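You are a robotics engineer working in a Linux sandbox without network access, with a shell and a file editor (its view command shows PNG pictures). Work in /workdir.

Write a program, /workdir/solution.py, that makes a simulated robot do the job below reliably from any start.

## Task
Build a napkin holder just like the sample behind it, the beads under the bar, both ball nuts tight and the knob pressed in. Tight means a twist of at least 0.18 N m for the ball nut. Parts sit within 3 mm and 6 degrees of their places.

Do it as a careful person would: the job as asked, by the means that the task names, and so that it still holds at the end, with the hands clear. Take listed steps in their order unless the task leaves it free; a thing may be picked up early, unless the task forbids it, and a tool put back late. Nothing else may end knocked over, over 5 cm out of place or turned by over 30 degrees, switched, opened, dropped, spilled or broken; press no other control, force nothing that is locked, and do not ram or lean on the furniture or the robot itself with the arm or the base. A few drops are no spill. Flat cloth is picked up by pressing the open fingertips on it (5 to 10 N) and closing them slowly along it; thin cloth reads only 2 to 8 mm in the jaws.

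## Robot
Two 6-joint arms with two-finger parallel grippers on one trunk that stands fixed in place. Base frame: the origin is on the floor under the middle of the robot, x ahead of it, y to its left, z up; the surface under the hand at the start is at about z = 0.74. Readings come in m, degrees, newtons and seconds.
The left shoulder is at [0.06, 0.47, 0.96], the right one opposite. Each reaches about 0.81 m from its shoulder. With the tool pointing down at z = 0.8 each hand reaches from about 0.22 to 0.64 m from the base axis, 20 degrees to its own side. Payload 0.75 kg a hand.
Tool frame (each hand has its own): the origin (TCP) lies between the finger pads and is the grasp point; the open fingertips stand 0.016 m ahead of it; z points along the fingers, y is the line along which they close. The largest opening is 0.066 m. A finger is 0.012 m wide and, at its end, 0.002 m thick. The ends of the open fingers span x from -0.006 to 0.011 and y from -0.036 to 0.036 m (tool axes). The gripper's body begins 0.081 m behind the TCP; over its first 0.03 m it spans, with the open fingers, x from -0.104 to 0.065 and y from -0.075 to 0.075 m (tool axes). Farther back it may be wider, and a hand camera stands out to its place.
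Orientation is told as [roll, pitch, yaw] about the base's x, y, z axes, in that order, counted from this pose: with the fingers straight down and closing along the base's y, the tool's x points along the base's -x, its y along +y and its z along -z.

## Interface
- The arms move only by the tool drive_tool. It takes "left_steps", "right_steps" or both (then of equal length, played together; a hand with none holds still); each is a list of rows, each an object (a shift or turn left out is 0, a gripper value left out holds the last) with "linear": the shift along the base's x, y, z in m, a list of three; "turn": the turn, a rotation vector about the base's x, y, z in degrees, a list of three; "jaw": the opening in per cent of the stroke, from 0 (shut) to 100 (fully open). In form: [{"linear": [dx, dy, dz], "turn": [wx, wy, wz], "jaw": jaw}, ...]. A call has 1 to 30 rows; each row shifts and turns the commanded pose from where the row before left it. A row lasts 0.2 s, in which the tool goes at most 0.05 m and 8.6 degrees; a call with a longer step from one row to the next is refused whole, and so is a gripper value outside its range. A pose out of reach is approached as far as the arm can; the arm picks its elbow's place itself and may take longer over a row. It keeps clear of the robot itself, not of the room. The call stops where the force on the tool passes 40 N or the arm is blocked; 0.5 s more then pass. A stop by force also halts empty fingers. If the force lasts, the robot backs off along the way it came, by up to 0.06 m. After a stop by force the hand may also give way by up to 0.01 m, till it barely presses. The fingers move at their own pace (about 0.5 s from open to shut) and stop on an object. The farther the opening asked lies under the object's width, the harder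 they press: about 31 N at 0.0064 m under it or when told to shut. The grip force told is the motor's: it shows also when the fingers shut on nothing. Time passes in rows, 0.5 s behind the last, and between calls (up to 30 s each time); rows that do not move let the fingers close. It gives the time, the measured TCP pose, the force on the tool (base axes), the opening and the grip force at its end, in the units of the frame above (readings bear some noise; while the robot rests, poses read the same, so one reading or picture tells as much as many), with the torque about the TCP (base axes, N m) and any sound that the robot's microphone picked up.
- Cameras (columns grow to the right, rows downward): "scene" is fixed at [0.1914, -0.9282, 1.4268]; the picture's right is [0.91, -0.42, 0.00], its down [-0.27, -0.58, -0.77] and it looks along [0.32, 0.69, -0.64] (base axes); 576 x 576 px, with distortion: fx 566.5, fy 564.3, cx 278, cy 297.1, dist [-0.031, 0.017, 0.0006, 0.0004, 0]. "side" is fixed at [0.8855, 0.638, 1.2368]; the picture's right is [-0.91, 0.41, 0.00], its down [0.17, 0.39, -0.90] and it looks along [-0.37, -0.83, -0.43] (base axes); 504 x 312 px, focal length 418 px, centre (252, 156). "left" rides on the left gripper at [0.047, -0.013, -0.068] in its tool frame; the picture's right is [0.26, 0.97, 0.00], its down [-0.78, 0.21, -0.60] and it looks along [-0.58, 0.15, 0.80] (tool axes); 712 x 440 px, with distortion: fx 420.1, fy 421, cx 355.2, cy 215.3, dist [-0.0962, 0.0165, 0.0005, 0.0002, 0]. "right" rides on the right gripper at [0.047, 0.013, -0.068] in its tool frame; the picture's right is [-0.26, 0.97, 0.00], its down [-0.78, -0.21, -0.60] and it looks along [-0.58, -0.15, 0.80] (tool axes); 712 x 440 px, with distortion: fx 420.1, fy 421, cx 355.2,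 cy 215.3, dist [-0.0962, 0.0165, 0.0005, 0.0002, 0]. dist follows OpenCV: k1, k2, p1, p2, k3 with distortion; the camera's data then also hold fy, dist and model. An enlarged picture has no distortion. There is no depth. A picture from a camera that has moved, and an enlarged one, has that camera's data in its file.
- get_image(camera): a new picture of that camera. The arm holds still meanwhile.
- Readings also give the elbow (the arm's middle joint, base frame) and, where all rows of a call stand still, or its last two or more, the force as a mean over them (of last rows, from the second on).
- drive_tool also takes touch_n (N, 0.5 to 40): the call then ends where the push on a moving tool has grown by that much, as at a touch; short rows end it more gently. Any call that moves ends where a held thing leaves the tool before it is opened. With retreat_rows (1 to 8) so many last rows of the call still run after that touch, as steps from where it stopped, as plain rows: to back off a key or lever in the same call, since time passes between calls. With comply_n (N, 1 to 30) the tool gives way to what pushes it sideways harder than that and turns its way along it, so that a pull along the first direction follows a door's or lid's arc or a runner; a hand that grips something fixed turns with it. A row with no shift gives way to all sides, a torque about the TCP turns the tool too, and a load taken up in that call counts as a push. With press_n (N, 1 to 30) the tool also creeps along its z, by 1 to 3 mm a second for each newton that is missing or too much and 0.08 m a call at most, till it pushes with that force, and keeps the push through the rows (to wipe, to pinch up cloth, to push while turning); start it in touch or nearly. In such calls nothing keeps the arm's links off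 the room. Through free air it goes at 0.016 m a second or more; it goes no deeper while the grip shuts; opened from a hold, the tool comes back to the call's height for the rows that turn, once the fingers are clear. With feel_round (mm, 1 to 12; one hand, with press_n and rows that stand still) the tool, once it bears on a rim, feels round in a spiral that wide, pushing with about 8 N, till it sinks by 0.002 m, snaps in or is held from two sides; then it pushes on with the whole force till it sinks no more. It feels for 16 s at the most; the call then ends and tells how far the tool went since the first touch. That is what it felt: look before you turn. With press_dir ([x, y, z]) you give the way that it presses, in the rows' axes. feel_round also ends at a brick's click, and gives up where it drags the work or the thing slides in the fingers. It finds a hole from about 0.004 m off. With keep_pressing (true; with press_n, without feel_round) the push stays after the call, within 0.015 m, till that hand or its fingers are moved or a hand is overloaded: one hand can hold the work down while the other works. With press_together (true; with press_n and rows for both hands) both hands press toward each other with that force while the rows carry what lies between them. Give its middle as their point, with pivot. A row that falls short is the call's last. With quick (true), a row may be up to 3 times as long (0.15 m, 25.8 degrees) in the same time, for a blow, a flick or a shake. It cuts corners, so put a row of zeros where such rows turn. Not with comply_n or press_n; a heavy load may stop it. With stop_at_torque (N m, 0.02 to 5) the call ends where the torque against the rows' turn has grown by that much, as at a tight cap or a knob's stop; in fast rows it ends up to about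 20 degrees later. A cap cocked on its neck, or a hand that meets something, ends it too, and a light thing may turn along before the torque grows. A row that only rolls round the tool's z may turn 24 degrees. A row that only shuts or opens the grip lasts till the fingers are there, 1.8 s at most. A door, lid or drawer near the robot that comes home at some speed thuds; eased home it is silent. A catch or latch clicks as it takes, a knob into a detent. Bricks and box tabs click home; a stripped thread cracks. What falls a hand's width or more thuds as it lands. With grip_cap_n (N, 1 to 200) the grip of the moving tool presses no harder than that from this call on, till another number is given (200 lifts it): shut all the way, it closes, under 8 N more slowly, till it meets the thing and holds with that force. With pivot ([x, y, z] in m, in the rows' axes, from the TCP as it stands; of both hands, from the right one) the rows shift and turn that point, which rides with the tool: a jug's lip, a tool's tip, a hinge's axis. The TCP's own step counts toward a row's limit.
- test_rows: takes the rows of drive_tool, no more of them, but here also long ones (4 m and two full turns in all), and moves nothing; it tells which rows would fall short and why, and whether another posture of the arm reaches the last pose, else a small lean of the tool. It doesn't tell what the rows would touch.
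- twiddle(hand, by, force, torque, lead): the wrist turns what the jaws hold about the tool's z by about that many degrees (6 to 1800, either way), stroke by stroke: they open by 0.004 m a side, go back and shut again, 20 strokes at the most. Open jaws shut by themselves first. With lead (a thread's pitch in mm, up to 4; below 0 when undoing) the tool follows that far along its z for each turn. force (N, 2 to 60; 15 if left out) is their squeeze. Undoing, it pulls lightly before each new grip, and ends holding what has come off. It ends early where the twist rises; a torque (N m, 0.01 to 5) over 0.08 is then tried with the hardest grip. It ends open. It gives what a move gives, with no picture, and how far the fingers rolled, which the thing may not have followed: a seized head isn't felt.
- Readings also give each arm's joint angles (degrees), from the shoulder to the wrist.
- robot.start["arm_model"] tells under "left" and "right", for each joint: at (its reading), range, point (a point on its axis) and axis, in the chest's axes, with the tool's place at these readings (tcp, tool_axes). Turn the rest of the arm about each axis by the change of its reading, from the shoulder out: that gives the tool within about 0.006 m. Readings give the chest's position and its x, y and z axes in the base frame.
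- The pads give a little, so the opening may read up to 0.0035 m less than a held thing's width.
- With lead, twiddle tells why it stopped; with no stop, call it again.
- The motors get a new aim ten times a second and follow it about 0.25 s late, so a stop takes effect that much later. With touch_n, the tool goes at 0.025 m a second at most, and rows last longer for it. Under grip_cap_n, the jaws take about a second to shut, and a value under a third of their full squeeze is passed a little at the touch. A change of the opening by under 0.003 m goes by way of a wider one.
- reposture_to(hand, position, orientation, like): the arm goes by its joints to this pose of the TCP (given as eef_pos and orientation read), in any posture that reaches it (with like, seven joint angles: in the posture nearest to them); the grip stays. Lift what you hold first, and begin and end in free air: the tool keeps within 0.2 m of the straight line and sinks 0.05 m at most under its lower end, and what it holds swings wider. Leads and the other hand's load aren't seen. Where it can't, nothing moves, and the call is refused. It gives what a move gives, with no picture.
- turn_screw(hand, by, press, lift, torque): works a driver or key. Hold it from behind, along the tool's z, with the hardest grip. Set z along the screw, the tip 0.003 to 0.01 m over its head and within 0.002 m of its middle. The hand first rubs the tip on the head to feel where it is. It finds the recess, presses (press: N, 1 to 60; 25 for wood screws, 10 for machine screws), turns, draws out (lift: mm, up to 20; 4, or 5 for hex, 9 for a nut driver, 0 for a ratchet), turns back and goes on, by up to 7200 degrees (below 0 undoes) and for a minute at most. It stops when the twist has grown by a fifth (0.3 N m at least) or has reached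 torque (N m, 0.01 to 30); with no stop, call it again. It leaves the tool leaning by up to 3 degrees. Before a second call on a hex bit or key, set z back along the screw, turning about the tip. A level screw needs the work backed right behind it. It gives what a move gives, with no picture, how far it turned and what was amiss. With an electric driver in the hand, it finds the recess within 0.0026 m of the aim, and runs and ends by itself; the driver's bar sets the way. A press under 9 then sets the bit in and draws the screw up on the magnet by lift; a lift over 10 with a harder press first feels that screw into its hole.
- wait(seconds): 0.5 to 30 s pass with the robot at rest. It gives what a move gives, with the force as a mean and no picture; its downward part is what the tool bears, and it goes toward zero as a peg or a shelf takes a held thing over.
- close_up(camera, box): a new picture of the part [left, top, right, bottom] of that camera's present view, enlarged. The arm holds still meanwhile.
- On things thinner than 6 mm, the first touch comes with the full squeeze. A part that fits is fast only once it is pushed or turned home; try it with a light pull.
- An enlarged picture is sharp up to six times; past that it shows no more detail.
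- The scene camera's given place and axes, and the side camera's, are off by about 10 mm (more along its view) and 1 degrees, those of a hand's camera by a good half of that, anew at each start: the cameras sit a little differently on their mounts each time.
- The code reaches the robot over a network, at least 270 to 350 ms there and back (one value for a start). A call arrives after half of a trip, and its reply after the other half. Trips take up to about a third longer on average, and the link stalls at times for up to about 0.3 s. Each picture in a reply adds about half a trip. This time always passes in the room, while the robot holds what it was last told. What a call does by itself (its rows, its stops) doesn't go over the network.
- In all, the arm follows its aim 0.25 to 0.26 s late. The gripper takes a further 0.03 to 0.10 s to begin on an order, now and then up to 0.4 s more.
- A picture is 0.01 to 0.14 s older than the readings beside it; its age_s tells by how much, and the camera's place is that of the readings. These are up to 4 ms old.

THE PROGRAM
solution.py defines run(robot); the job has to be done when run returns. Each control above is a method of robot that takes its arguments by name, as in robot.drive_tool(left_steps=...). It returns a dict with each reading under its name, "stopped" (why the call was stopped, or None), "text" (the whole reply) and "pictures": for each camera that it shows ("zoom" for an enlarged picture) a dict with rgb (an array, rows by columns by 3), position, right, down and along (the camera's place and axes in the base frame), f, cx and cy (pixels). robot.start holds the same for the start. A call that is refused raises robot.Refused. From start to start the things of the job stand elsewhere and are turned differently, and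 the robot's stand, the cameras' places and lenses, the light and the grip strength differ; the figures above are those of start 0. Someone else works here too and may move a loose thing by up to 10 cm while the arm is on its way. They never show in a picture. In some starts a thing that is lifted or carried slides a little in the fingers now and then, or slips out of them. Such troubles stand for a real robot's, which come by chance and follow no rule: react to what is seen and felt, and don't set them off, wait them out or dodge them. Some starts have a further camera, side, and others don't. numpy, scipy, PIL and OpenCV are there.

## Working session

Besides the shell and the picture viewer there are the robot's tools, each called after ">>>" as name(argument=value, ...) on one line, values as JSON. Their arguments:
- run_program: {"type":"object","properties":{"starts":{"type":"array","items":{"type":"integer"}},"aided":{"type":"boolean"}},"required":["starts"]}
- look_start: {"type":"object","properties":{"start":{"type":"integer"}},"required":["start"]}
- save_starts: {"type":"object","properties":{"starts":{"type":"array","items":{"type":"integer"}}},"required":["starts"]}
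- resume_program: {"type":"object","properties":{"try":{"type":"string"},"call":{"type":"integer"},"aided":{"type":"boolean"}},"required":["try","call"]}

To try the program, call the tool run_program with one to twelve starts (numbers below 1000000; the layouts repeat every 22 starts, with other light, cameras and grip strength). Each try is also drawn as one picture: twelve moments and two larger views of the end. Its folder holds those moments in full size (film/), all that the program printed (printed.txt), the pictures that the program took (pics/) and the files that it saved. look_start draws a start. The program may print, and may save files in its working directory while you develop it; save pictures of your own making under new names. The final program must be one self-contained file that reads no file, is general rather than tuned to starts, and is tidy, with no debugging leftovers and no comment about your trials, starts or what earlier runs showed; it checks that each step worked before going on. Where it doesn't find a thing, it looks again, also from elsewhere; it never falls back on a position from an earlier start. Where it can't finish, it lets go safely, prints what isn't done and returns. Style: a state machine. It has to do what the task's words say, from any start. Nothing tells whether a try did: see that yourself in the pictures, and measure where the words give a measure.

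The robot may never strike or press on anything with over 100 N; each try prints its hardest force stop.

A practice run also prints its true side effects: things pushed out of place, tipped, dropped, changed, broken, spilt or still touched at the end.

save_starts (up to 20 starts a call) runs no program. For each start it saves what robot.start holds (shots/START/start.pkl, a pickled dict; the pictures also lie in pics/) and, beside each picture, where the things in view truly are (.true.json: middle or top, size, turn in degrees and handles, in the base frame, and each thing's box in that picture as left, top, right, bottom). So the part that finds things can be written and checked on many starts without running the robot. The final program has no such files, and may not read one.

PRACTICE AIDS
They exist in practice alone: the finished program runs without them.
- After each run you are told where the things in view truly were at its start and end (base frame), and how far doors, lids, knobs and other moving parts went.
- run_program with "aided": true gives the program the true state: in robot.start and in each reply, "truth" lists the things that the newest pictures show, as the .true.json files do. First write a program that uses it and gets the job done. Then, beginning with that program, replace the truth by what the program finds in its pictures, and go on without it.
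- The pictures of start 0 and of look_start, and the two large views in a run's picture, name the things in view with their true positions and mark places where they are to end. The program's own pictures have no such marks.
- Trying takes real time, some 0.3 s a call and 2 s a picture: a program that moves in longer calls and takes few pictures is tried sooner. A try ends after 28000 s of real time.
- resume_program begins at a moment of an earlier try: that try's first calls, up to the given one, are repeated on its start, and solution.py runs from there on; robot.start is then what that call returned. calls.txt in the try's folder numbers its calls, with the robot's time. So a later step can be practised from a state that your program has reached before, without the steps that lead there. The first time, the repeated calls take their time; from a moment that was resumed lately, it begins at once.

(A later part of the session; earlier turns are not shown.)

```bash
cd /workdir; ls; wc -l src/*; diff -rq src bak/src_029 && echo same; cat tools/build.sh; cat tools/ed.py
```

```text
bak
exp
pics
runs
shots
solution.py
src
start0
tools
view
   171 src/a_geometry.py
   489 src/b_vision.py
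   128 src/c_shapes.py
    73 src/d_calibration.py
   147 src/dev_log.py
   247 src/e_arm.py
   155 src/f_kit.py
   205 src/g_world.py
   126 src/h_finding.py
   307 src/i_eyes.py
   342 src/j_planner.py
   485 src/k_hands.py
   333 src/l_job.py
  3208 total
same
#!/bin/bash
# build.sh [dev file]: without an argument, the final program
cd /workdir
if [ -z "$1" ]; then cat src/[a-z]_*.py > solution.py; else cat src/[a-z]_*.py src/dev_log.py "$@" > solution.py; fi
python3 -c "import ast;ast.parse(open('/workdir/solution.py').read())"
def sub(path, old, new):
    path='/workdir/src/'+path; s=open(path).read(); assert s.count(old)==1, (path, s.count(old), old); open(path,'w').write(s.replace(old,new))
def between(path, start, end, new):
    path='/workdir/src/'+path; s=open(path).read(); assert s.count(start)==1,(path,s.count(start),start); a=s.index(start); b=s.index(end,a+1) if end else len(s); open(path,'w').write(s[:a]+new+s[b:])
```

```bash
cd /workdir; cat src/e_arm.py
```

```text
# ---------------------------------------------------------------- arms

DEAD_BAND = vec(0.27, 0.65, 0.6, 0.1, 0.2, 0.3) * DEG       # how far a joint's command must lead before it follows
RUN_UP = vec(0.9, 1.9, 2.0, 0.5, 0.9, 1.6) * DEG           # a swing of the command that surely crosses that band
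GIVE = vec(0, 0.13, 0.2, 0.7, 0.6, 0) * DEG                # how far a joint sags for each N m
EASY_LOW = vec(-100, -60, 32, -115, 15, -167) * DEG
EASY_HIGH = vec(100, 63, 150, 115, 118, 167) * DEG
SWAY = np.interp(np.arange(15), (0, 3, 9, 13, 14), (0, 1, -1, 0.3, 0))
STROKE = 0.066
BEAM = vec(0.183, 0.864)                                    # the front and the top of the beam that carries the shoulders
HAND_BALLS = mm((4, -41, -9, 13), (4, 41, -9, 13), (-41, 0, -149, 45), (28, 0, -115, 23))


def clear_of_beam(T):
    """How far the hand is from the robot's beam, at a pose or a stack of them."""
    centres = T[..., ::2, :3] @ HAND_BALLS[:, :3].T + T[..., ::2, 3:]
    return (np.linalg.norm(np.maximum(centres - BEAM[:, None], 0), axis=-2) - HAND_BALLS[:, 3]).min(-1)


class Trouble(Exception):
    """Something is not as it should be; the job has to get its bearings again."""


class Arm:
    """One arm with its gripper and camera. Poses are true ones; joint angles are as the motors read them."""

    def __init__(self, robot, belief, hand):
        self.robot, self.belief, self.hand = robot, belief, hand
        start = robot.start
        self.kinematics = Kinematics(start["arm_model"][hand], start["chest position"])
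        self.shoulder = self.kinematics.shoulder
        self.told_mount = inv(tool_reading(start, hand)) @ camera_pose(start["pictures"][hand])
        self.names = [hand + " offsets", hand + " stand", hand + " mount"]
        belief.reset(self.names[0], np.zeros(6), vec(1.2, 0.7, 0.7, 2.5, 2.5, 2.5) * DEG)
        belief.reset(self.names[1], np.zeros(6), np.r_[0.008, 0.005, 0.003, vec(0.4, 0.4, 0.01) * DEG])
        belief.reset(self.names[2], np.zeros(6), np.r_[0.005, 0.005, 0.007, vec(0.5, 0.5, 0.5) * DEG])
        self.held = None
        self.idling = [0.06, 0.06]      # torques that the last joint has needed to turn freely, in N m
        self.read(start)
        self.aim = self.q - self.sag(self.q)
        self.planned = self.q
        self.axis = -UP      # the commanded direction of the fingers

    # what the readings mean

    def read(self, reply):
        told = self.kinematics.from_reading(reply[self.hand + "_joint angles"])
        self.q = self.agreed(told, tool_reading(reply, self.hand), 0.4)
        self.width = reply[self.hand + "_gripper_width"]
        self.squeeze = reply[self.hand + "_finger_force"]
        self.force = np.array(reply[self.hand + "_force"], float)
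        self.moment = np.array(reply[self.hand + "_moment"], float)

    def agreed(self, q, told_pose, share):
        """Joint angles between q and those of a told pose of the tool."""
        J = self.kinematics.jacobian(q) * vec(1, 1, 1, 0.25, 0.25, 0.25)[:, None]
        miss = difference(told_pose, self.kinematics.forward(q)) * vec(1, 1, 1, 0.25, 0.25, 0.25)
        return q + share * np.linalg.solve(J.T @ J + 1e-4 * np.eye(6), J.T @ miss)

    def sag(self, q):
        T, points, axes = self.kinematics.chain(q)
        torque = np.zeros(6)
        for centre, mass, last in (((points[1] + points[2]) / 2, 0.8, 2), ((points[2] + points[3]) / 2, 0.9, 3),
                                   (0.6 * points[3] + 0.4 * T[:3, 3], 0.9, 6)):
            arm = centre - points[:last]
            torque[:last] += 9.8 * mass * (arm[:, 0] * axes[:last, 1] - arm[:, 1] * axes[:last, 0])
        return GIVE * torque

    def stand(self, error):
        R = rot(error[3:])
        return pose(self.shoulder + error[:3] - R @ self.shoulder, R)

    def tool_at(self, q):
        return self.stand(self.belief[self.names[1]]) @ self.kinematics.forward(q + self.belief[self.names[0]])

    def camera_function(self, q):
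        return lambda offsets, stand, mount: (self.stand(stand) @ self.kinematics.forward(q + offsets)
                                              @ nudged(self.told_mount, mount))

    @property
    def T(self):
        return self.tool_at(self.q)

    @property
    def mount(self):
        return nudged(self.told_mount, self.belief[self.names[2]])

    def solve(self, T):
        """The joint readings that put the tool at T, a pose or a stack of them."""
        return self.kinematics.inverse(inv(self.stand(self.belief[self.names[1]])) @ T) - self.belief[self.names[0]]

    def joints_for(self, T, slack=0.0):
        """The joint readings for a pose, or None if it is out of easy reach."""
        q = self.solve(T)
        return q if (q > EASY_LOW - slack).all() and (q < EASY_HIGH + slack).all() and clear_of_beam(T) > 0.003 else None

    def strain(self, T, slack=0.0):
        """How awkward each pose of a stack is; infinite where it is out of easy reach by more than the slack."""
        q = self.solve(T)
        room = np.nan_to_num(np.minimum(q - EASY_LOW, EASY_HIGH - q), nan=-1.0)
        room = np.concatenate([room, 15 * (clear_of_beam(T)[..., None] - 0.012)], -1)
        cost = (np.maximum(1 - room / (18 * DEG), 0) ** 2).sum(-1) + np.nan_to_num(0.2 * q[..., 3] ** 2 + 0.03 * q[..., 5] ** 2)
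        return np.where((room > -slack).all(-1), cost + 5 * (room < 0).any(-1), np.inf)

    def outlook(self, T, points):
        """For each pose of a stack, the share of the points that the camera has in view over the fingers."""
        cameras = T @ self.mount
        seen = (points - cameras[:, None, :3, 3]) @ cameras[:, :3, :3]
        x, y = (seen[..., i] / np.maximum(seen[..., 2], 1e-3) for i in (0, 1))
        return ((np.abs(x) < 0.8) & (y > -0.5) & (y < -0.2)).mean(1)

    # motion

    def play(self, rows, jaw=None, rest=0, **options):
        """Drive these rows, then stand still for rest rows; a held part that is gone is struck from the world."""
        rows = rows + [{} for _ in range(rest if rows else max(rest, 1))]
        if jaw is not None:
            rows[0] = {**rows[0], "jaw": float(np.clip(jaw / STROKE * 100, 0, 100))}
        for first in range(0, len(rows), 30):
            reply = self.robot.drive_tool(**{self.hand + "_steps": rows[first:first + 30]}, **options)
            self.read(reply)
            if "out of reach" in reply["text"]:
                reply = {**reply, "stopped": reply["stopped"] or f"the {self.hand} hand cannot get there"}
            log_reply(self, reply)  #dbg
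            if reply["stopped"]:
                self.lose_aim()
                break
        part = self.held
        if part and self.width < 0.002:
            part.lose()
            raise Trouble(f"the {part.kind.name} slipped out of the fingers")
        return reply

    def send(self, steps, jaw=None, rest=0, **options):
        """Nudge the commanded pose by these steps, a row or more for each."""
        rows, command = [], self.kinematics.forward(self.aim)
        for step in steps:
            pieces = math.ceil(max(norm(step[:3]) / 0.049, norm(step[3:]) / (8.5 * DEG), 1e-6))
            rows += [{"linear": (step[:3] / pieces).tolist(), "turn": (step[3:] / pieces / DEG).tolist()}] * pieces
            command, self.axis = nudged(command, step), rot(step[3:]) @ self.axis
        aim = self.kinematics.inverse(command)
        self.aim = self.aim if np.isnan(aim).any() else aim
        return self.play(rows, jaw, rest, **options)

    def lose_aim(self):
        """After the robot has changed its command by itself, tell it from how hard the tool is pushed."""
        self.planned = self.q
        self.aim = self.q - self.sag(self.q) - GIVE * 1.4 * (self.kinematics.jacobian(self.q)[:3].T @ self.force)
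        self.axis = self.kinematics.forward(self.aim)[:3, 2]

    def roll(self, angle, rate, **options):
        """Turn the last joint alone by the angle, at most by rate in each row."""
        count = max(math.ceil(abs(angle) / rate), 1)
        self.aim, self.planned = (q + vec(0, 0, 0, 0, 0, angle) for q in (self.aim, self.planned))
        return self.play([{"turn": (self.axis * angle / count / DEG).tolist()}] * count, **options)

    def bear(self, force, **options):
        """Move the command so that the tool, if it is blocked, presses down the harder by that force, and not sideways."""
        change = GIVE * (self.kinematics.jacobian(self.q)[:3].T @ (-UP * force))
        commands = [self.kinematics.forward(self.aim + change * share) for share in np.linspace(0, 1, 2 + int(abs(force) / 8))]
        return self.send([difference(b, a) for a, b in zip(commands, commands[1:])], **options)

    def sway(self, nudge):
        """Nudge the tool one way, the other way and back, by the joints of the wrist, which follow their command closely."""
        weights = vec(1, 1, 1, 0.03, 0.03, 0.1)
        wrist = np.linalg.lstsq(self.kinematics.jacobian(self.q)[:, 3:] * weights[:, None], nudge * weights, rcond=None)[0]
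        commands = [self.kinematics.forward(self.aim + np.r_[0, 0, 0, wrist] * share) for share in SWAY]
        return self.send([difference(b, a) for a, b in zip(commands, commands[1:])])

    def relax(self, depth):
        """Have the command lead by the arm's sag alone, so that the tool will creep no farther than that depth."""
        goal = shifted(self.kinematics.forward(self.q - self.sag(self.q)), -UP * depth)
        self.planned = self.q
        return self.send([difference(goal, self.kinematics.forward(self.aim))])

    def drive(self, path, jaw=None, rest=0, run_up=None, **options):
        """Follow a joint path through free air, the command leading by the joints' sag and friction.

        With run_up, each joint comes to its last angle from the side that those signs give."""
        q = self.planned
        lag = np.clip(self.aim - q + self.sag(q), -DEAD_BAND, DEAD_BAND)
        aims = [self.aim]
        for target in path:
            lag = np.clip(lag + 12 * np.where(np.abs(target - q) > 0.02 * DEG, target - q, 0), -DEAD_BAND, DEAD_BAND)
            q = target
            aims.append(q - self.sag(q) + lag)
        if run_up is not None:
            lag = run_up * DEAD_BAND
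            aims[-1:] = [q - self.sag(q) + lag - run_up * RUN_UP * share for share in (1, 1, 0.6, 0.25, 0)]
        commands = [self.kinematics.forward(aim) for aim in aims]
        reply = self.send([difference(b, a) for a, b in zip(commands, commands[1:])], jaw, rest, **options)
        if reply["stopped"]:
            raise Trouble(reply["stopped"])
        self.planned, self.aim = self.q, self.q - self.sag(self.q) + lag

    def slide(self, shifts, jaw=None, rest=0, turn=np.zeros(3), **options):
        """Shift the command, a row for each shift; the first row also makes the turn."""
        true = self.kinematics.jacobian(self.q + self.belief[self.names[0]])
        told = self.kinematics.jacobian(self.q)
        rates = rot(self.belief[self.names[1]][3:]) @ (true @ np.linalg.inv(told))[:3, :3]
        steps = [np.r_[np.linalg.solve(rates, shift), 0, 0, 0] for shift in shifts]
        steps[0][3:] = turn
        planned = self.kinematics.inverse(nudged(self.kinematics.forward(self.planned), sum(steps)))
        self.planned = self.planned if np.isnan(planned).any() else planned
        return self.send(steps, jaw, rest, **options)

    def straight(self, start, end, step=0.02):
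        """The joint path of a straight move, or None where it leaves the arm's reach."""
        d = difference(end, start)
        n = math.ceil(max(norm(d[:3]) / step, norm(d[3:]) / (7 * DEG), 1e-6))
        path = [self.joints_for(nudged(start, d * (i + 1) / n), 4 * DEG) for i in range(n)]
        return None if any(q is None for q in path) else path

    def swing(self, start, end, step=0.04):
        """The joint path of a move by the joints, eased at its end."""
        samples = [self.kinematics.forward(start + (end - start) * s) for s in np.linspace(0, 1, 7)]
        rates = np.array([difference(a, b) for a, b in zip(samples, samples[1:])]) * 6
        n = math.ceil(max(np.linalg.norm(rates[:, :3], axis=1).max() / step,
                          np.linalg.norm(rates[:, 3:], axis=1).max() / (7.6 * DEG), np.abs(end - start).max() / (12 * DEG), 1e-6))
        shares = np.r_[np.arange(1, n) / n, 1 - 0.3 / n, 1] if n > 1 else [1.0]
        return [start + (end - start) * s for s in shares]

    def sides(self, q, direction):
        """The way in which each joint turns as the tool goes on in that direction."""
        rates = np.linalg.solve(self.kinematics.jacobian(q), np.r_[direction, 0, 0, 0])
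        return np.where(rates > -0.3, 1.0, -1.0)

    def settle(self, T, point, within, span=0.0):
        """Bring a point of the tool so near over where the pose T has it, ready to go down; span weighs the tool's turn.

        The joints stick and slip, so the tool comes in afresh, always from the same side, until it happens to stop right."""
        place = apply(T, point)
        side = unit(np.cross(UP, place - self.shoulder))
        for attempt in range(8):
            miss, turn = place - apply(self.T, point), difference(T, self.T)[3:]
            if norm(np.r_[miss[:2], 0.15 * miss[2], span * turn * vec(0.3, 0.3, 1)]) < within * (1 + 0.08 * attempt):
                break
            share, turn = (1.0, 0.75, 0.55)[min(attempt, 2)], turn * (norm(turn) > 0.3 * DEG)
            miss = place - apply(nudged(self.T, np.r_[0, 0, 0, turn]), point)
            shifts = [0.018 * UP, miss * share - 0.007 * side, np.zeros(3), 0.007 * side - 0.006 * UP] + [-0.004 * UP] * 3
            stop = self.slide(shifts, rest=1, turn=turn * share)["stopped"]
            if stop or self.force[2] > 14:
                raise Trouble(stop or f"the {self.hand} hand ran into something")
            self.planned = self.q
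        log("  settle", attempt, miss * 1e3, difference(T, self.T)[3:] / DEG)  #dbg
```

```bash
cd /workdir; cat src/k_hands.py
```

```text
# ---------------------------------------------------------------- handling

ROD_GRASPS = sum((pinch(14, floor, tilt, cost=floor / 40) for floor in (28, 55, 82) for tilt in (0, 12, 24, 36, 45)), [])
NUT_GRASPS = sum((pinch(25, 86, tilt) for tilt in (0, 12, 24, 36)), [])
PROBES = [np.zeros(3)] * 3 + [radius * MM * heading((k + radius) * 2.1) for radius in (1.1, 1.6, 2.2) for k in range(3)]
WOUND_BACK = 162 * DEG      # how far the last joint turns to each side in a stroke on a nut
NUT_DEPTH, NUT_JAW = 0.005, 0.037     # how far ahead of the tool's origin a nut is gripped, and the opening between strokes
TIGHT = 0.18                # N m


class Hands:
    """What the arms can do: get about, look, take, put down, put in, press, screw and pull."""

    def __init__(self, world, eyes, planner):
        self.world, self.eyes, self.planner, self.arms = world, eyes, planner, planner.arms

    # getting about

    def above(self, arm, T, height, step=0.025):
        """Joint angles that rise from T by up to that height, drawn toward the shoulder as far as the arm's length asks."""
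        inward, path = unit((arm.shoulder - T[:3, 3]) * vec(1, 1, 0)), []
        for z in np.linspace(0, height, math.ceil(height / step) + 1)[1:]:
            tries = (arm.joints_for(shifted(T, UP * z + inward * d), 4 * DEG) for d in np.arange(0, 0.1, 0.004))
            path += list(itertools.islice((q for q in tries if q is not None), 1))
        return path

    def headroom(self, arm, path, relief, width):
        poses = np.array([arm.tool_at(q) for q in path])
        points = list(hand_points(poses, width, 0.0))
        if arm.held:
            points.append(spread_out(poses @ arm.held.local, arm.held.kind.bulk))
        return min(relief.rooms(np.hstack(points), 19)[0].min(), clear_of_beam(poses).min() + 0.012)

    def go(self, arm, T, jaw=None, height=0.0):
        """Go to that height over a pose: up, across at the lowest level that is clear, and down."""
        end = arm.joints_for(T, 4 * DEG)
        if end is None:
            raise Trouble(f"the {arm.hand} hand cannot get there")
        relief, width = Relief(self.world.things()), max(arm.width, jaw or 0)
        rising = [arm.planned] + self.above(arm, arm.tool_at(arm.planned), 0.2)
        sinking = ([end] + self.above(arm, T, height))[-1:]
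        sinking += self.above(arm, arm.tool_at(sinking[0]), 0.2)
        ways = []
        for level in np.arange(TABLE_Z, 1.15, 0.02):
            up, down = (path[:1] + [q for q in path[1:] if arm.tool_at(q)[2, 3] < level] for path in (rising, sinking))
            if not ways or (len(up), len(down)) != (len(ways[-1][1]), len(ways[-1][2])):
                ways.append((self.headroom(arm, up[-1:] + arm.swing(up[-1], down[-1], 0.015), relief, width), up, down))
                if ways[-1][0] > 0.014:
                    break
        room, up, down = max(ways, key=lambda way: way[0])
        log("go", arm.hand, T[:3, 3], "room %.0f" % (room * 1e3), len(up), len(down))  #dbg
        if room < 0.002:
            raise Trouble(f"the {arm.hand} hand has no clear way")
        if len(up) > 1 and jaw is not None:
            arm.drive(up[1:])
            up = up[-1:]
        arm.drive(up[1:] + up[1:][-1:] + arm.swing(up[-1], down[-1], 0.032 if arm.held else 0.044) + down[::-1], jaw)

    def park(self, arm):
        side = math.copysign(1, arm.shoulder[1])
        T = pose(arm.shoulder + vec(0.2, side * 0.1, 0.09), tool_axes(side * 1.6))
        if norm((arm.T - T)[:3, 3]) > 0.03:
            self.go(arm, T)

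    def travel(self, arm, T, jaw=None, height=0.0):
        for other in self.arms:
            if other is not arm:
                self.park(other)
        self.go(arm, T, jaw, height)

    def view(self, arm, target, distance=0.3, turn=0, slope=20):
        """Look at a point from that far, turned from the arm's own direction and sloping by about so many degrees."""
        radial = math.atan2(*(target - arm.shoulder)[1::-1])
        ray = arm.mount[:3, :3] @ unit(vec(0, -0.2, 1))
        ways = np.array(list(itertools.product(range(-150, 151, 15), range(0, 51, 10), distance + vec(0, 0.04, 0.08))))
        axes = (tool_axes(radial + a * DEG, (b - 24) * DEG) for a, b, _ in ways)
        poses = np.array([pose(target - R @ (ray * way[2] + arm.mount[:3, 3]), R) for R, way in zip(axes, ways)])
        cost = arm.strain(poses) + (((ways - (turn, slope, distance)) / (40, 15, 0.04)) ** 2).sum(1)
        cost[poses[:, 2, 3] < 0.93] = np.inf
        if not np.isfinite(cost.min()):
            return None
        self.travel(arm, poses[cost.argmin()], None if arm.held else STROKE)
        return self.eyes.look(arm)

    def nearest(self, point):
        """The arm that has something in hand, or else the one nearer to the point."""
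        return min(self.arms, key=lambda arm: (not arm.held, norm(point - arm.shoulder)))

    def hover(self, arm, T, target, jaw):
        """Go to a pose over T, clear of the target, from which the camera has that in view, and look."""
        poses = np.array([shifted(T, UP * up - T[:3, 2] * back + T[:3, 0] * vec(1, 1, 0) * aside)
                          for up in (0, 0.018, 0.036, 0.06, 0.09) for back in (0, 0.02, 0.04) for aside in (0, 0.025, 0.05)])
        seen = np.array([apply(inv(P @ arm.mount), target) for P in poses])
        relief, height = Relief(self.world.things()), poses[:, 2, 3] - T[2, 3]
        low = height < max(0.034, relief.top(target, 3) + 0.012 - apply(T, TIP)[2])
        cost = (np.maximum(np.abs(np.arctan2(seen[:, 1], seen[:, 2])) / DEG - 17, 0) / 4) ** 2 + 9 * low
        cost += 15 * np.linalg.norm((poses - T)[:, :3, 3], axis=1)
        cost += arm.strain(poses) + crowding(relief, shifted(poses, -UP * 0.012), jaw, 0.0)
        self.travel(arm, poses[cost.argmin()] if np.isfinite(cost.min()) else shifted(T, UP * 0.04), jaw)
        return self.eyes.look(arm)

    def sight(self, arm, fixture, insist=True):
        """Make sure of how the held part sits and of the fixture's place, if need be from nearby where more of that shows."""
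        eyes, start = self.eyes, arm.tool_at(arm.planned)
        view = eyes.look(arm)
        if arm.held:
            eyes.check_hold(view, arm)
            if arm.width < arm.held.grasp.width - 0.0036:
                raise Trouble(f"the {arm.held.kind.name} has slid in the fingers")
        if fixture in view.marks or not insist and eyes.outline_shown(view, fixture, view.T) < 150:
            return
        relief, gaze, choices = Relief(self.world.things()), view.rays(view.centre - (0, 0.35 * view.f[1]))[0], []
        for up, share in itertools.product((0.03, 0.06, 0.1), (0, 0.25, 0.5, 0.75, 1)):
            offset = (fixture.T - view.T)[:3, 3] - UP * up
            shift = UP * up + share * (offset - gaze * offset[2] / min(gaze[2], -0.4)) * vec(1, 1, 0)
            q = arm.joints_for(shifted(start, shift))
            if q is not None and self.headroom(arm, [q], relief, arm.width) > 0.004:
                shown = eyes.outline_shown(view, fixture, shifted(view.T, shift))
                choices.append((1000 * norm(shift) - min(shown, 220), shifted(start, shift)))
        for _, T in sorted(choices, key=lambda choice: choice[0])[:6:2]:
            self.go(arm, T)
            if fixture in eyes.look(arm).marks:
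                return self.go(arm, start, height=0.008)
        raise Trouble(f"the {fixture.name} is not where it was")

    def poise(self, arm, T):
        """From nearby, come over the pose and down into it, ready to go on down."""
        q, offset = arm.joints_for(T, 6 * DEG), apply(arm.T, TIP) - apply(T, TIP)
        if q is None:
            raise Trouble(f"the {arm.hand} hand cannot get there")
        over = arm.joints_for(shifted(T, UP * offset[2]), 6 * DEG) if offset[2] > 0.012 and norm(offset[:2]) > 0.005 else None
        path = [] if over is None else arm.swing(arm.planned, over, 0.025) + [over]
        arm.drive(path + arm.swing(arm.planned if over is None else over, q, 0.025), run_up=arm.sides(q, -UP))

    def lower(self, arm, depth, pace=0.004):
        count = max(math.ceil(abs(depth) / pace), 1)
        if arm.slide([-UP * depth / count] * count, rest=1)["stopped"]:
            raise Trouble(f"the {arm.hand} hand ran into something")

    def rise(self, arm, height):
        """Go straight up by that height, however far the command had been ahead of the tool."""
        arm.planned = arm.q
        arm.drive(self.above(arm, arm.T, height, 0.006), rest=1)

    def descend(self, arm, point, level, pace=0.005):
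        """Go down till the point of the tool is at the level or is held up; tells by how much it stays above."""
        spare, depth = 0.008, apply(arm.T, point)[2] - level
        for _ in range(4):
            if depth < 0.0008 or spare < 0:
                break
            self.lower(arm, depth, pace)
            depth = apply(arm.T, point)[2] - level
            spare -= depth
        return depth

    def come_down(self, arm, T, point, within=0.0008, clear=0.0):
        """Go straight down into the pose from above it, where the tool is clear; tells by how much the tool stays short."""
        self.poise(arm, shifted(T, UP * max(clear, 0.02)))
        if clear > 0.02:
            arm.settle(shifted(T, UP * clear), point, 0.002)
            self.lower(arm, clear - 0.02, 0.007)
        arm.settle(shifted(T, UP * 0.02), point, within)
        short = self.descend(arm, point, apply(T, point)[2])
        log("down", difference(arm.T @ pose(point), T @ pose(point)) * U6, arm.force)  #dbg
        return short

    # taking and leaving

    def regard(self, view, part, reach=0.03):
        """Make sure of a loose part's place in a view."""
        if not self.eyes.refind(view, part, reach):
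            if self.eyes.displays(view, part):
                self.eyes.refuted.append((part.kind, part.T[:3, 3]))
            part.lose()
            raise Trouble(f"a {part.kind.name} is not where it was")

    def approach(self, arm, T, part, jaw):
        """Hover over T and make sure of the part's place: from there, or from farther off if too little of it shows."""
        view = self.hover(arm, T, apply(T, TIP), jaw)
        if self.eyes.displays(view, part):
            return self.regard(view, part)
        start = arm.tool_at(arm.planned)
        self.regard(self.view(arm, part.T[:3, 3], 0.22) or view, part)
        self.go(arm, start, jaw)

    def pick(self, move):
        """Take the part, or find that it lies otherwise than the move supposed."""
        arm, part, plain = move.arm, move.part, move.grasp.plain
        for _ in range(3):
            self.approach(arm, move.taking, part, plain.width + 2 * move.grasp.gap + 0.001)
            grasps = [grasp for grasp in part.kind.grasps if grasp.plain is plain]
            new = self.planner.takes(arm, part, Relief(self.world.things(part)), grasps, move.taking).get(plain)
            if not new or new.effort > move.effort + 2.5:
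                return False
            change, gap = difference(new.taking, move.taking), move.grasp.gap
            move.taking, move.grasp = new.taking, new.grasp
            if norm(change[:3]) < 0.01 and norm(change[3:]) < 16 * DEG and gap == move.grasp.gap:
                break
        part.failed.append((arm, plain))
        clear = apply(part.T, part.kind.bulk)[:, 2].max() + 0.008 - apply(move.taking, TIP)[2]
        if self.come_down(arm, move.taking, TIP, clear=clear * (clear > 0.024)) > 0.0025:
            raise Trouble(f"the fingers did not get down beside the {part.kind.name}")
        if abs(apply(inv(arm.T) @ move.taking, TIP)[1]) > 0.0016:
            arm.planned = arm.q
            arm.drive(arm.straight(arm.T, move.taking, 0.002) or [], rest=1)
            log("centred", difference(arm.T @ pose(TIP), move.taking @ pose(TIP)) * U6, "y %.1f" % (apply(inv(arm.T) @ move.taking, TIP)[1] * 1e3), arm.force)  #dbg
        gentle = part.seat is not None and move.grasp is not plain
        arm.play([], 0.0, **({"grip_cap_n": 5} if gentle else {}))
        log("grip %.1f %.1f" % (arm.width * 1e3, arm.squeeze), difference(arm.T, move.taking) * U6, arm.force)  #dbg
        if not -0.0042 < arm.width - plain.width < 0.001 + 0.004 * gentle:
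            arm.play([], plain.width + 2 * move.grasp.gap, grip_cap_n=200)
            raise Trouble(f"the fingers did not close on the {part.kind.name}")
        offset = apply(inv(arm.T) @ move.taking, TIP) - TIP
        part.move(arm.T @ pose(offset * vec(1, 0, 1)) @ inv(plain.T), arm=arm)
        part.grasp = plain
        self.rise(arm, 0.022)
        log("lift", difference(arm.T, move.taking) * U6, arm.force)  #dbg
        if gentle:
            arm.play([], 0.0, grip_cap_n=200)
        part.failed.pop()
        return True

    def letting_go(self, arm, spot, lift, seat=None):
        """The tool's pose that has the held part at the spot, in the handiest of the turns that are alike."""
        part = arm.held
        grasp, relief = Grasp(inv(part.local), part.grasp.width), Relief(self.world.things())
        for drop in DROPS[:1 if seat else None]:
            found = options(arm, shifted(spot, UP * drop) @ part.kind.alike, [grasp], relief, lift, marks=marks_of(seat), tight=True)
            if found:
                return found[grasp][1]
        raise Trouble(f"the {part.kind.name} cannot be put there as it is held")

    def let_go(self, arm, T, seat=None):
        part = arm.held
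        arm.relax(0.0)
        part.move(T, seat)
        arm.play([], part.grasp.width + 0.008)

    def set_down(self, arm, spot):
        part = arm.held
        self.travel(arm, self.letting_go(arm, spot, 0.022), height=0.04)
        self.eyes.check_hold(self.eyes.look(arm), arm)
        if self.come_down(arm, self.letting_go(arm, spot, 0.022), part.local[:3, 3], 0.003) > 0.004:
            raise Trouble(f"the {part.kind.name} met something on its way down")
        self.let_go(arm, Relief(self.world.things()).lay(part.kind, part.T))
        self.rise(arm, 0.02)

    def drag(self, move):
        """Draw a part along the table under the shut fingertips, or find that it lies otherwise than the move supposed."""
        arm, part, before = move.arm, move.part, move.part.T
        self.approach(arm, move.taking, part, 0.0)
        slip, shift = (part.T - before)[:3, 3], move.shift
        if norm(slip) > 0.005 or abs(abs(part.T[2, 2]) - abs(before[2, 2])) > 0.3:
            return
        self.come_down(arm, shifted(move.taking, slip - UP * 0.0015), TIP)
        path = arm.straight(arm.T, shifted(arm.T, shift + 0.006 * unit(shift)), 0.005)
        if not path:
            raise Trouble(f"the {arm.hand} hand cannot get there")
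        arm.planned, start = arm.q, arm.T
        arm.drive([arm.q] * 7 + path[:23], press_n=3, press_dir=[0, 0, -1])
        log("dragged", difference(arm.T, start) * U6, shift * 1e3, arm.force)  #dbg
        arm.lose_aim()
        part.move(shifted(move.spot, (slip + (arm.T - start)[:3, 3] - shift) * vec(1, 1, 0)))
        self.rise(arm, 0.03)
        self.regard(self.view(arm, part.T[:3, 3], 0.22) or self.eyes.look(arm), part, 0.02 + norm(shift))

    def put_down(self, arm, spot):
        """Get rid of the held part gently: over the spot if it can be reached, else right where the hand is."""
        if spot is not None:
            with contextlib.suppress(Trouble):
                self.travel(arm, self.letting_go(arm, spot, 0.022), height=0.04)
        part = arm.held
        if part:
            points = np.vstack([apply(part.T, part.kind.bulk), hand_points(arm.T[None], arm.width, 0.0)[0][0]])
            with contextlib.suppress(Trouble):
                self.descend(arm, TIP, apply(arm.T, TIP)[2] - Relief(self.world.things()).rooms(points, 1)[0], 0.008)
            self.let_go(arm, part.T)

    # putting in

    def height(self, part, seat):
        return part.T[2, 3] - seat.T[2, 3]

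    def sink(self, arm, seat, entry):
        """Let the held part gently down past a height at which it has to find its way in; tells whether it did."""
        part, borne = arm.held, 0.0
        for _ in range(5):
            over = self.height(part, seat) - entry
            if over < -0.0035 or arm.force[2] > 6 or borne > 5:
                break
            if over > 0.001:
                self.lower(arm, over + 0.0035, 0.003)
            else:
                borne += 2.5
                arm.bear(2.5, rest=1)
            log("sink", difference(part.T, shifted(seat.T, UP * entry))[:3] * 1e3, arm.force, borne)  #dbg
        return self.height(part, seat) < entry - 0.003

    def enter(self, arm, seat, placed):
        """Bring the held part over a seat and start it in; placed is the part's pose there, in the fixture's axes.

        Where it comes to bear on the rim, it is lifted and tried again, a little to one side after another."""
        part, entry, drift = arm.held, seat.entries[0], np.zeros(3)
        span, foot = part.kind.high[0] * (part.kind.length > 0.06), -placed[2, :3] * part.kind.depth

        def tool(offset=0.0):
            return shifted(seat.fixture.T @ placed, UP * (entry + 0.006) + offset) @ inv(part.local)
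        self.travel(arm, tool(), height=0.016)
        self.sight(arm, seat.fixture)
        for attempt, probe in enumerate(PROBES):
            self.poise(arm, tool(probe - drift))
            self.sight(arm, seat.fixture, attempt % 3 == 2)
            arm.settle(tool(probe - drift), apply(part.local, foot), 0.0006, span)
            if self.sink(arm, seat, entry):
                return
            drift += 0.4 * (apply(part.T, foot) - seat.T[:3, 3] - probe) * vec(1, 1, 0)
            drift *= min(1.0, 0.001 / norm(drift))
            self.rise(arm, 0.012)
        raise Trouble(f"the {part.kind.name} does not go in")

    def thread(self, arm, seat, entry):
        """Bring the held part on down past a further height; where it is caught, it is swayed to and fro as it bears."""
        self.descend(arm, arm.held.local[:3, 3], seat.T[2, 3] + entry + 0.005, 0.006)
        for attempt in range(10):
            log("second", (arm.held.T - shifted(seat.T, UP * entry))[:3, 3] * 1e3, arm.force)  #dbg
            if self.sink(arm, seat, entry):
                return
            arm.sway(np.r_[(2 + 0.3 * attempt) * MM * heading(1.2 * attempt), UP * (attempt % 2) * (1 + attempt / 5) * DEG])
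        raise Trouble(f"the {arm.held.kind.name} does not go over the spindles")

    def insert(self, arm, seat):
        """Bring the held part down into a seat, as far as it goes by itself; tells its pose there in the fixture's axes."""
        part = arm.held
        placed = inv(seat.fixture.T) @ self.letting_go(arm, seat.T, seat.entries[0] + 0.005, seat) @ part.local
        self.enter(arm, seat, placed)
        for entry in seat.entries[1:]:
            self.thread(arm, seat, entry)
        self.descend(arm, part.local[:3, 3], seat.T[2, 3], 0.007 if seat.entries[-1] > 0.02 else 0.003)
        log("in", difference(part.T, seat.fixture.T @ placed) * U6, arm.force)  #dbg
        return placed

    def push(self, arm, seat):
        """Press down on a part as hard as its seat asks, the harder the more often it has stood too high."""
        reply = arm.bear(min(max(seat.push, 10) + 4 * seat.failures, 32) - max(arm.force[2] - 3, 0), rest=2)
        seat.fast |= "snap" in reply["text"]
        log("push", arm.T[:3, 3] * 1e3, arm.force)  #dbg

    def put_in(self, arm, seat, final):
        part = arm.held
        placed = self.insert(arm, seat)
        if final and seat.push:
            log("before", arm.T[:3, 3] * 1e3)  #dbg
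            self.push(arm, seat)
        self.let_go(arm, shifted(seat.fixture.T @ placed, UP * max(self.height(part, seat), 0)), seat)

    def poke(self, seat, point):
        """Press on a point of a seated part with the shut fingertips; tells with which arm, if any can."""
        relief = Relief(self.world.things(seat.part))
        found = [(cost + grasp.cost, arm, T) for arm in self.arms
                 for grasp, (cost, T) in options(arm, pose(point) @ UPRIGHT, POKES, relief, 0.022, marks=marks_of(seat)).items()]
        if not found:
            return None
        _, arm, T = min(found, key=lambda item: item[0])
        local = inv(seat.fixture.T) @ T
        self.travel(arm, T, 0.0, 0.035)
        self.sight(arm, seat.fixture)
        self.come_down(arm, shifted(seat.fixture.T @ local, -UP * 0.002), TIP)
        self.push(arm, seat)
        arm.relax(0.0)
        return arm

    # screwing

    def winding(self, arm, point):
        """The upright pose over a point from which the last joint has a whole stroke before it."""
        poses = np.array([pose(point, tool_axes(a * DEG)) for a in range(0, 360, 2)])
        miss = np.abs(arm.solve(poses)[:, 5] + WOUND_BACK)
        if np.isnan(miss).all():
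            raise Trouble(f"the {arm.hand} hand cannot get there")
        return poses[np.nanargmin(miss)]

    def start_nut(self, arm, seat):
        """Set the held nut on its rod and give it the first turn."""
        nut = arm.held
        R = self.winding(arm, seat.T[:3, 3] + UP * seat.entries[0])[:3, :3]
        self.enter(arm, seat, inv(seat.fixture.T) @ pose(seat.T[:3, 3], R @ nut.local[:3, :3]))
        arm.roll(WOUND_BACK - arm.q[5], 20 * DEG)
        arm.relax(0.005)
        nut.move(shifted(seat.T, UP * 0.005), seat)
        seat.snug = False
        arm.play([], NUT_JAW)

    def reach_nut(self, seat):
        """Come down with open fingers about a nut that is on its rod."""
        arm = self.nearest(seat.T[:3, 3])
        self.travel(arm, self.winding(arm, seat.part.T[:3, 3] + UP * NUT_DEPTH), NUT_JAW, 0.035)
        self.wind_back(arm, seat)
        return arm

    def wind_back(self, arm, seat):
        """Turn the open fingers back for a new stroke, and see to it that the nut is well between them."""
        arm.roll(-WOUND_BACK - arm.q[5], 23.5 * DEG)
        for slack in (1.0, 1.0, 1.2, 1.5):
            if not self.eyes.follow_nut(arm, seat):
                seat.part.lose()
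                raise Trouble("the ball nut is not on its rod")
            place = seat.part.T[:3, 3]
            if (np.abs(apply(inv(arm.T), place) - UP * NUT_DEPTH) < slack * mm(2, 3, 4.5)).all():
                return
            arm.planned = arm.q
            self.come_down(arm, self.winding(arm, place + UP * NUT_DEPTH), np.zeros(3))
            arm.relax(0.001)
        raise Trouble("the fingers do not come to stand about the ball nut")

    def grip_nut(self, arm):
        arm.play([], 0.0)
        if abs(arm.width - 0.023) > 0.003:
            arm.play([], NUT_JAW)
            raise Trouble("the fingers did not close on the ball nut")

    def stroke(self, arm, rate):
        """Grip the nut, spin it and let it go; tells whether it met resistance."""
        self.grip_nut(arm)
        stop = arm.roll(2 * WOUND_BACK, rate, stop_at_torque=0.1)["stopped"]
        log("twist", bool(stop), "q6 %.0f" % (arm.q[5] / DEG), arm.moment, arm.force, "w %.1f" % (arm.width * 1e3))  #dbg
        snug = bool(stop) or arm.moment[2] > 0.16
        if not snug:
            arm.idling.append(arm.moment[2])
        arm.play([], NUT_JAW)
        return snug

    def wrench(self, arm, press):
        """Twist the nut on in small steps, pressing so that the base stays; tells what twist it has surely withstood.

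        Readings are noisy, so the fewer of them agree on a twist, the more is taken off it."""
        self.grip_nut(arm)
        arm.bear(press)
        readings, twist = [], 0.0
        while len(readings) < 14 and twist < TIGHT + 0.02 * (len(readings) < 10):
            arm.roll(3 * DEG, 1.5 * DEG)
            readings.append(arm.moment[2] - np.mean(arm.idling))
            twist = max([twist] + [np.mean(readings[-n:]) - 0.045 / math.sqrt(n) for n in range(2, len(readings) + 1)])
        log("WRENCH", press, "%.3f idle %.3f grip %.1f" % (twist, np.mean(arm.idling), arm.squeeze), np.array(readings), arm.force)  #dbg
        arm.bear(-press)
        arm.play([], NUT_JAW)
        arm.relax(0.0)
        return twist

    # moving the base

    def pull(self, rod, poses):
        """Draw the base along by one of its rods, so that it goes through about these poses."""
        base = self.world.base
        places = [apply(T, RODS[rod]) for T in [base.T] + poses]
        distance = self.planner.distances(np.array(places))
        arm = self.arms[distance.max(1).argmin()]
        offset = places[distance[self.arms.index(arm)].argmax()] - places[0]
        capped = any(seat.kind is NUT and seat.part and norm((seat.T[:3, 3] - places[0])[:2]) < 0.01 for seat in self.world.seats)
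        grasps, thickness, jaw = (NUT_GRASPS, 0.023, NUT_JAW) if capped else (ROD_GRASPS, 0.005, 0.026)
        found = options(arm, pose(places[0]) @ UPRIGHT, grasps, Relief(self.world.things()), 0.03, tight=True)
        found = [(cost + grasp.cost + min(arm.strain(shifted(T, offset)), 9), T) for grasp, (cost, T) in found.items()]
        if not found:
            raise Trouble("the base's rod cannot be reached")
        T = min(found, key=lambda item: item[0])[1]
        self.travel(arm, T, jaw, ROD_TOP + BASE_Z + 0.025 + 0.015 * capped - apply(T, TIP)[2])
        self.sight(arm, base)
        self.come_down(arm, shifted(T, apply(base.T, RODS[rod]) - places[0]), TIP, 0.0015)
        arm.play([], 0.0)
        if abs(arm.width - thickness) > 0.003:
            arm.play([], jaw)
            raise Trouble("the fingers did not close on the base's rod")
        start, path, goal = arm.T, [], base.T
        for a, b, after in zip(places, places[1:], poses):
            piece = arm.straight(shifted(start, a - places[0]), shifted(start, b - places[0]), 0.006)
            if piece is None:
                break
            path, goal = path + piece, after
        self.eyes.base_drawn(goal, rod)
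        try:
            arm.drive(path, rest=1)
        finally:
            arm.play([], jaw)
        return arm
```

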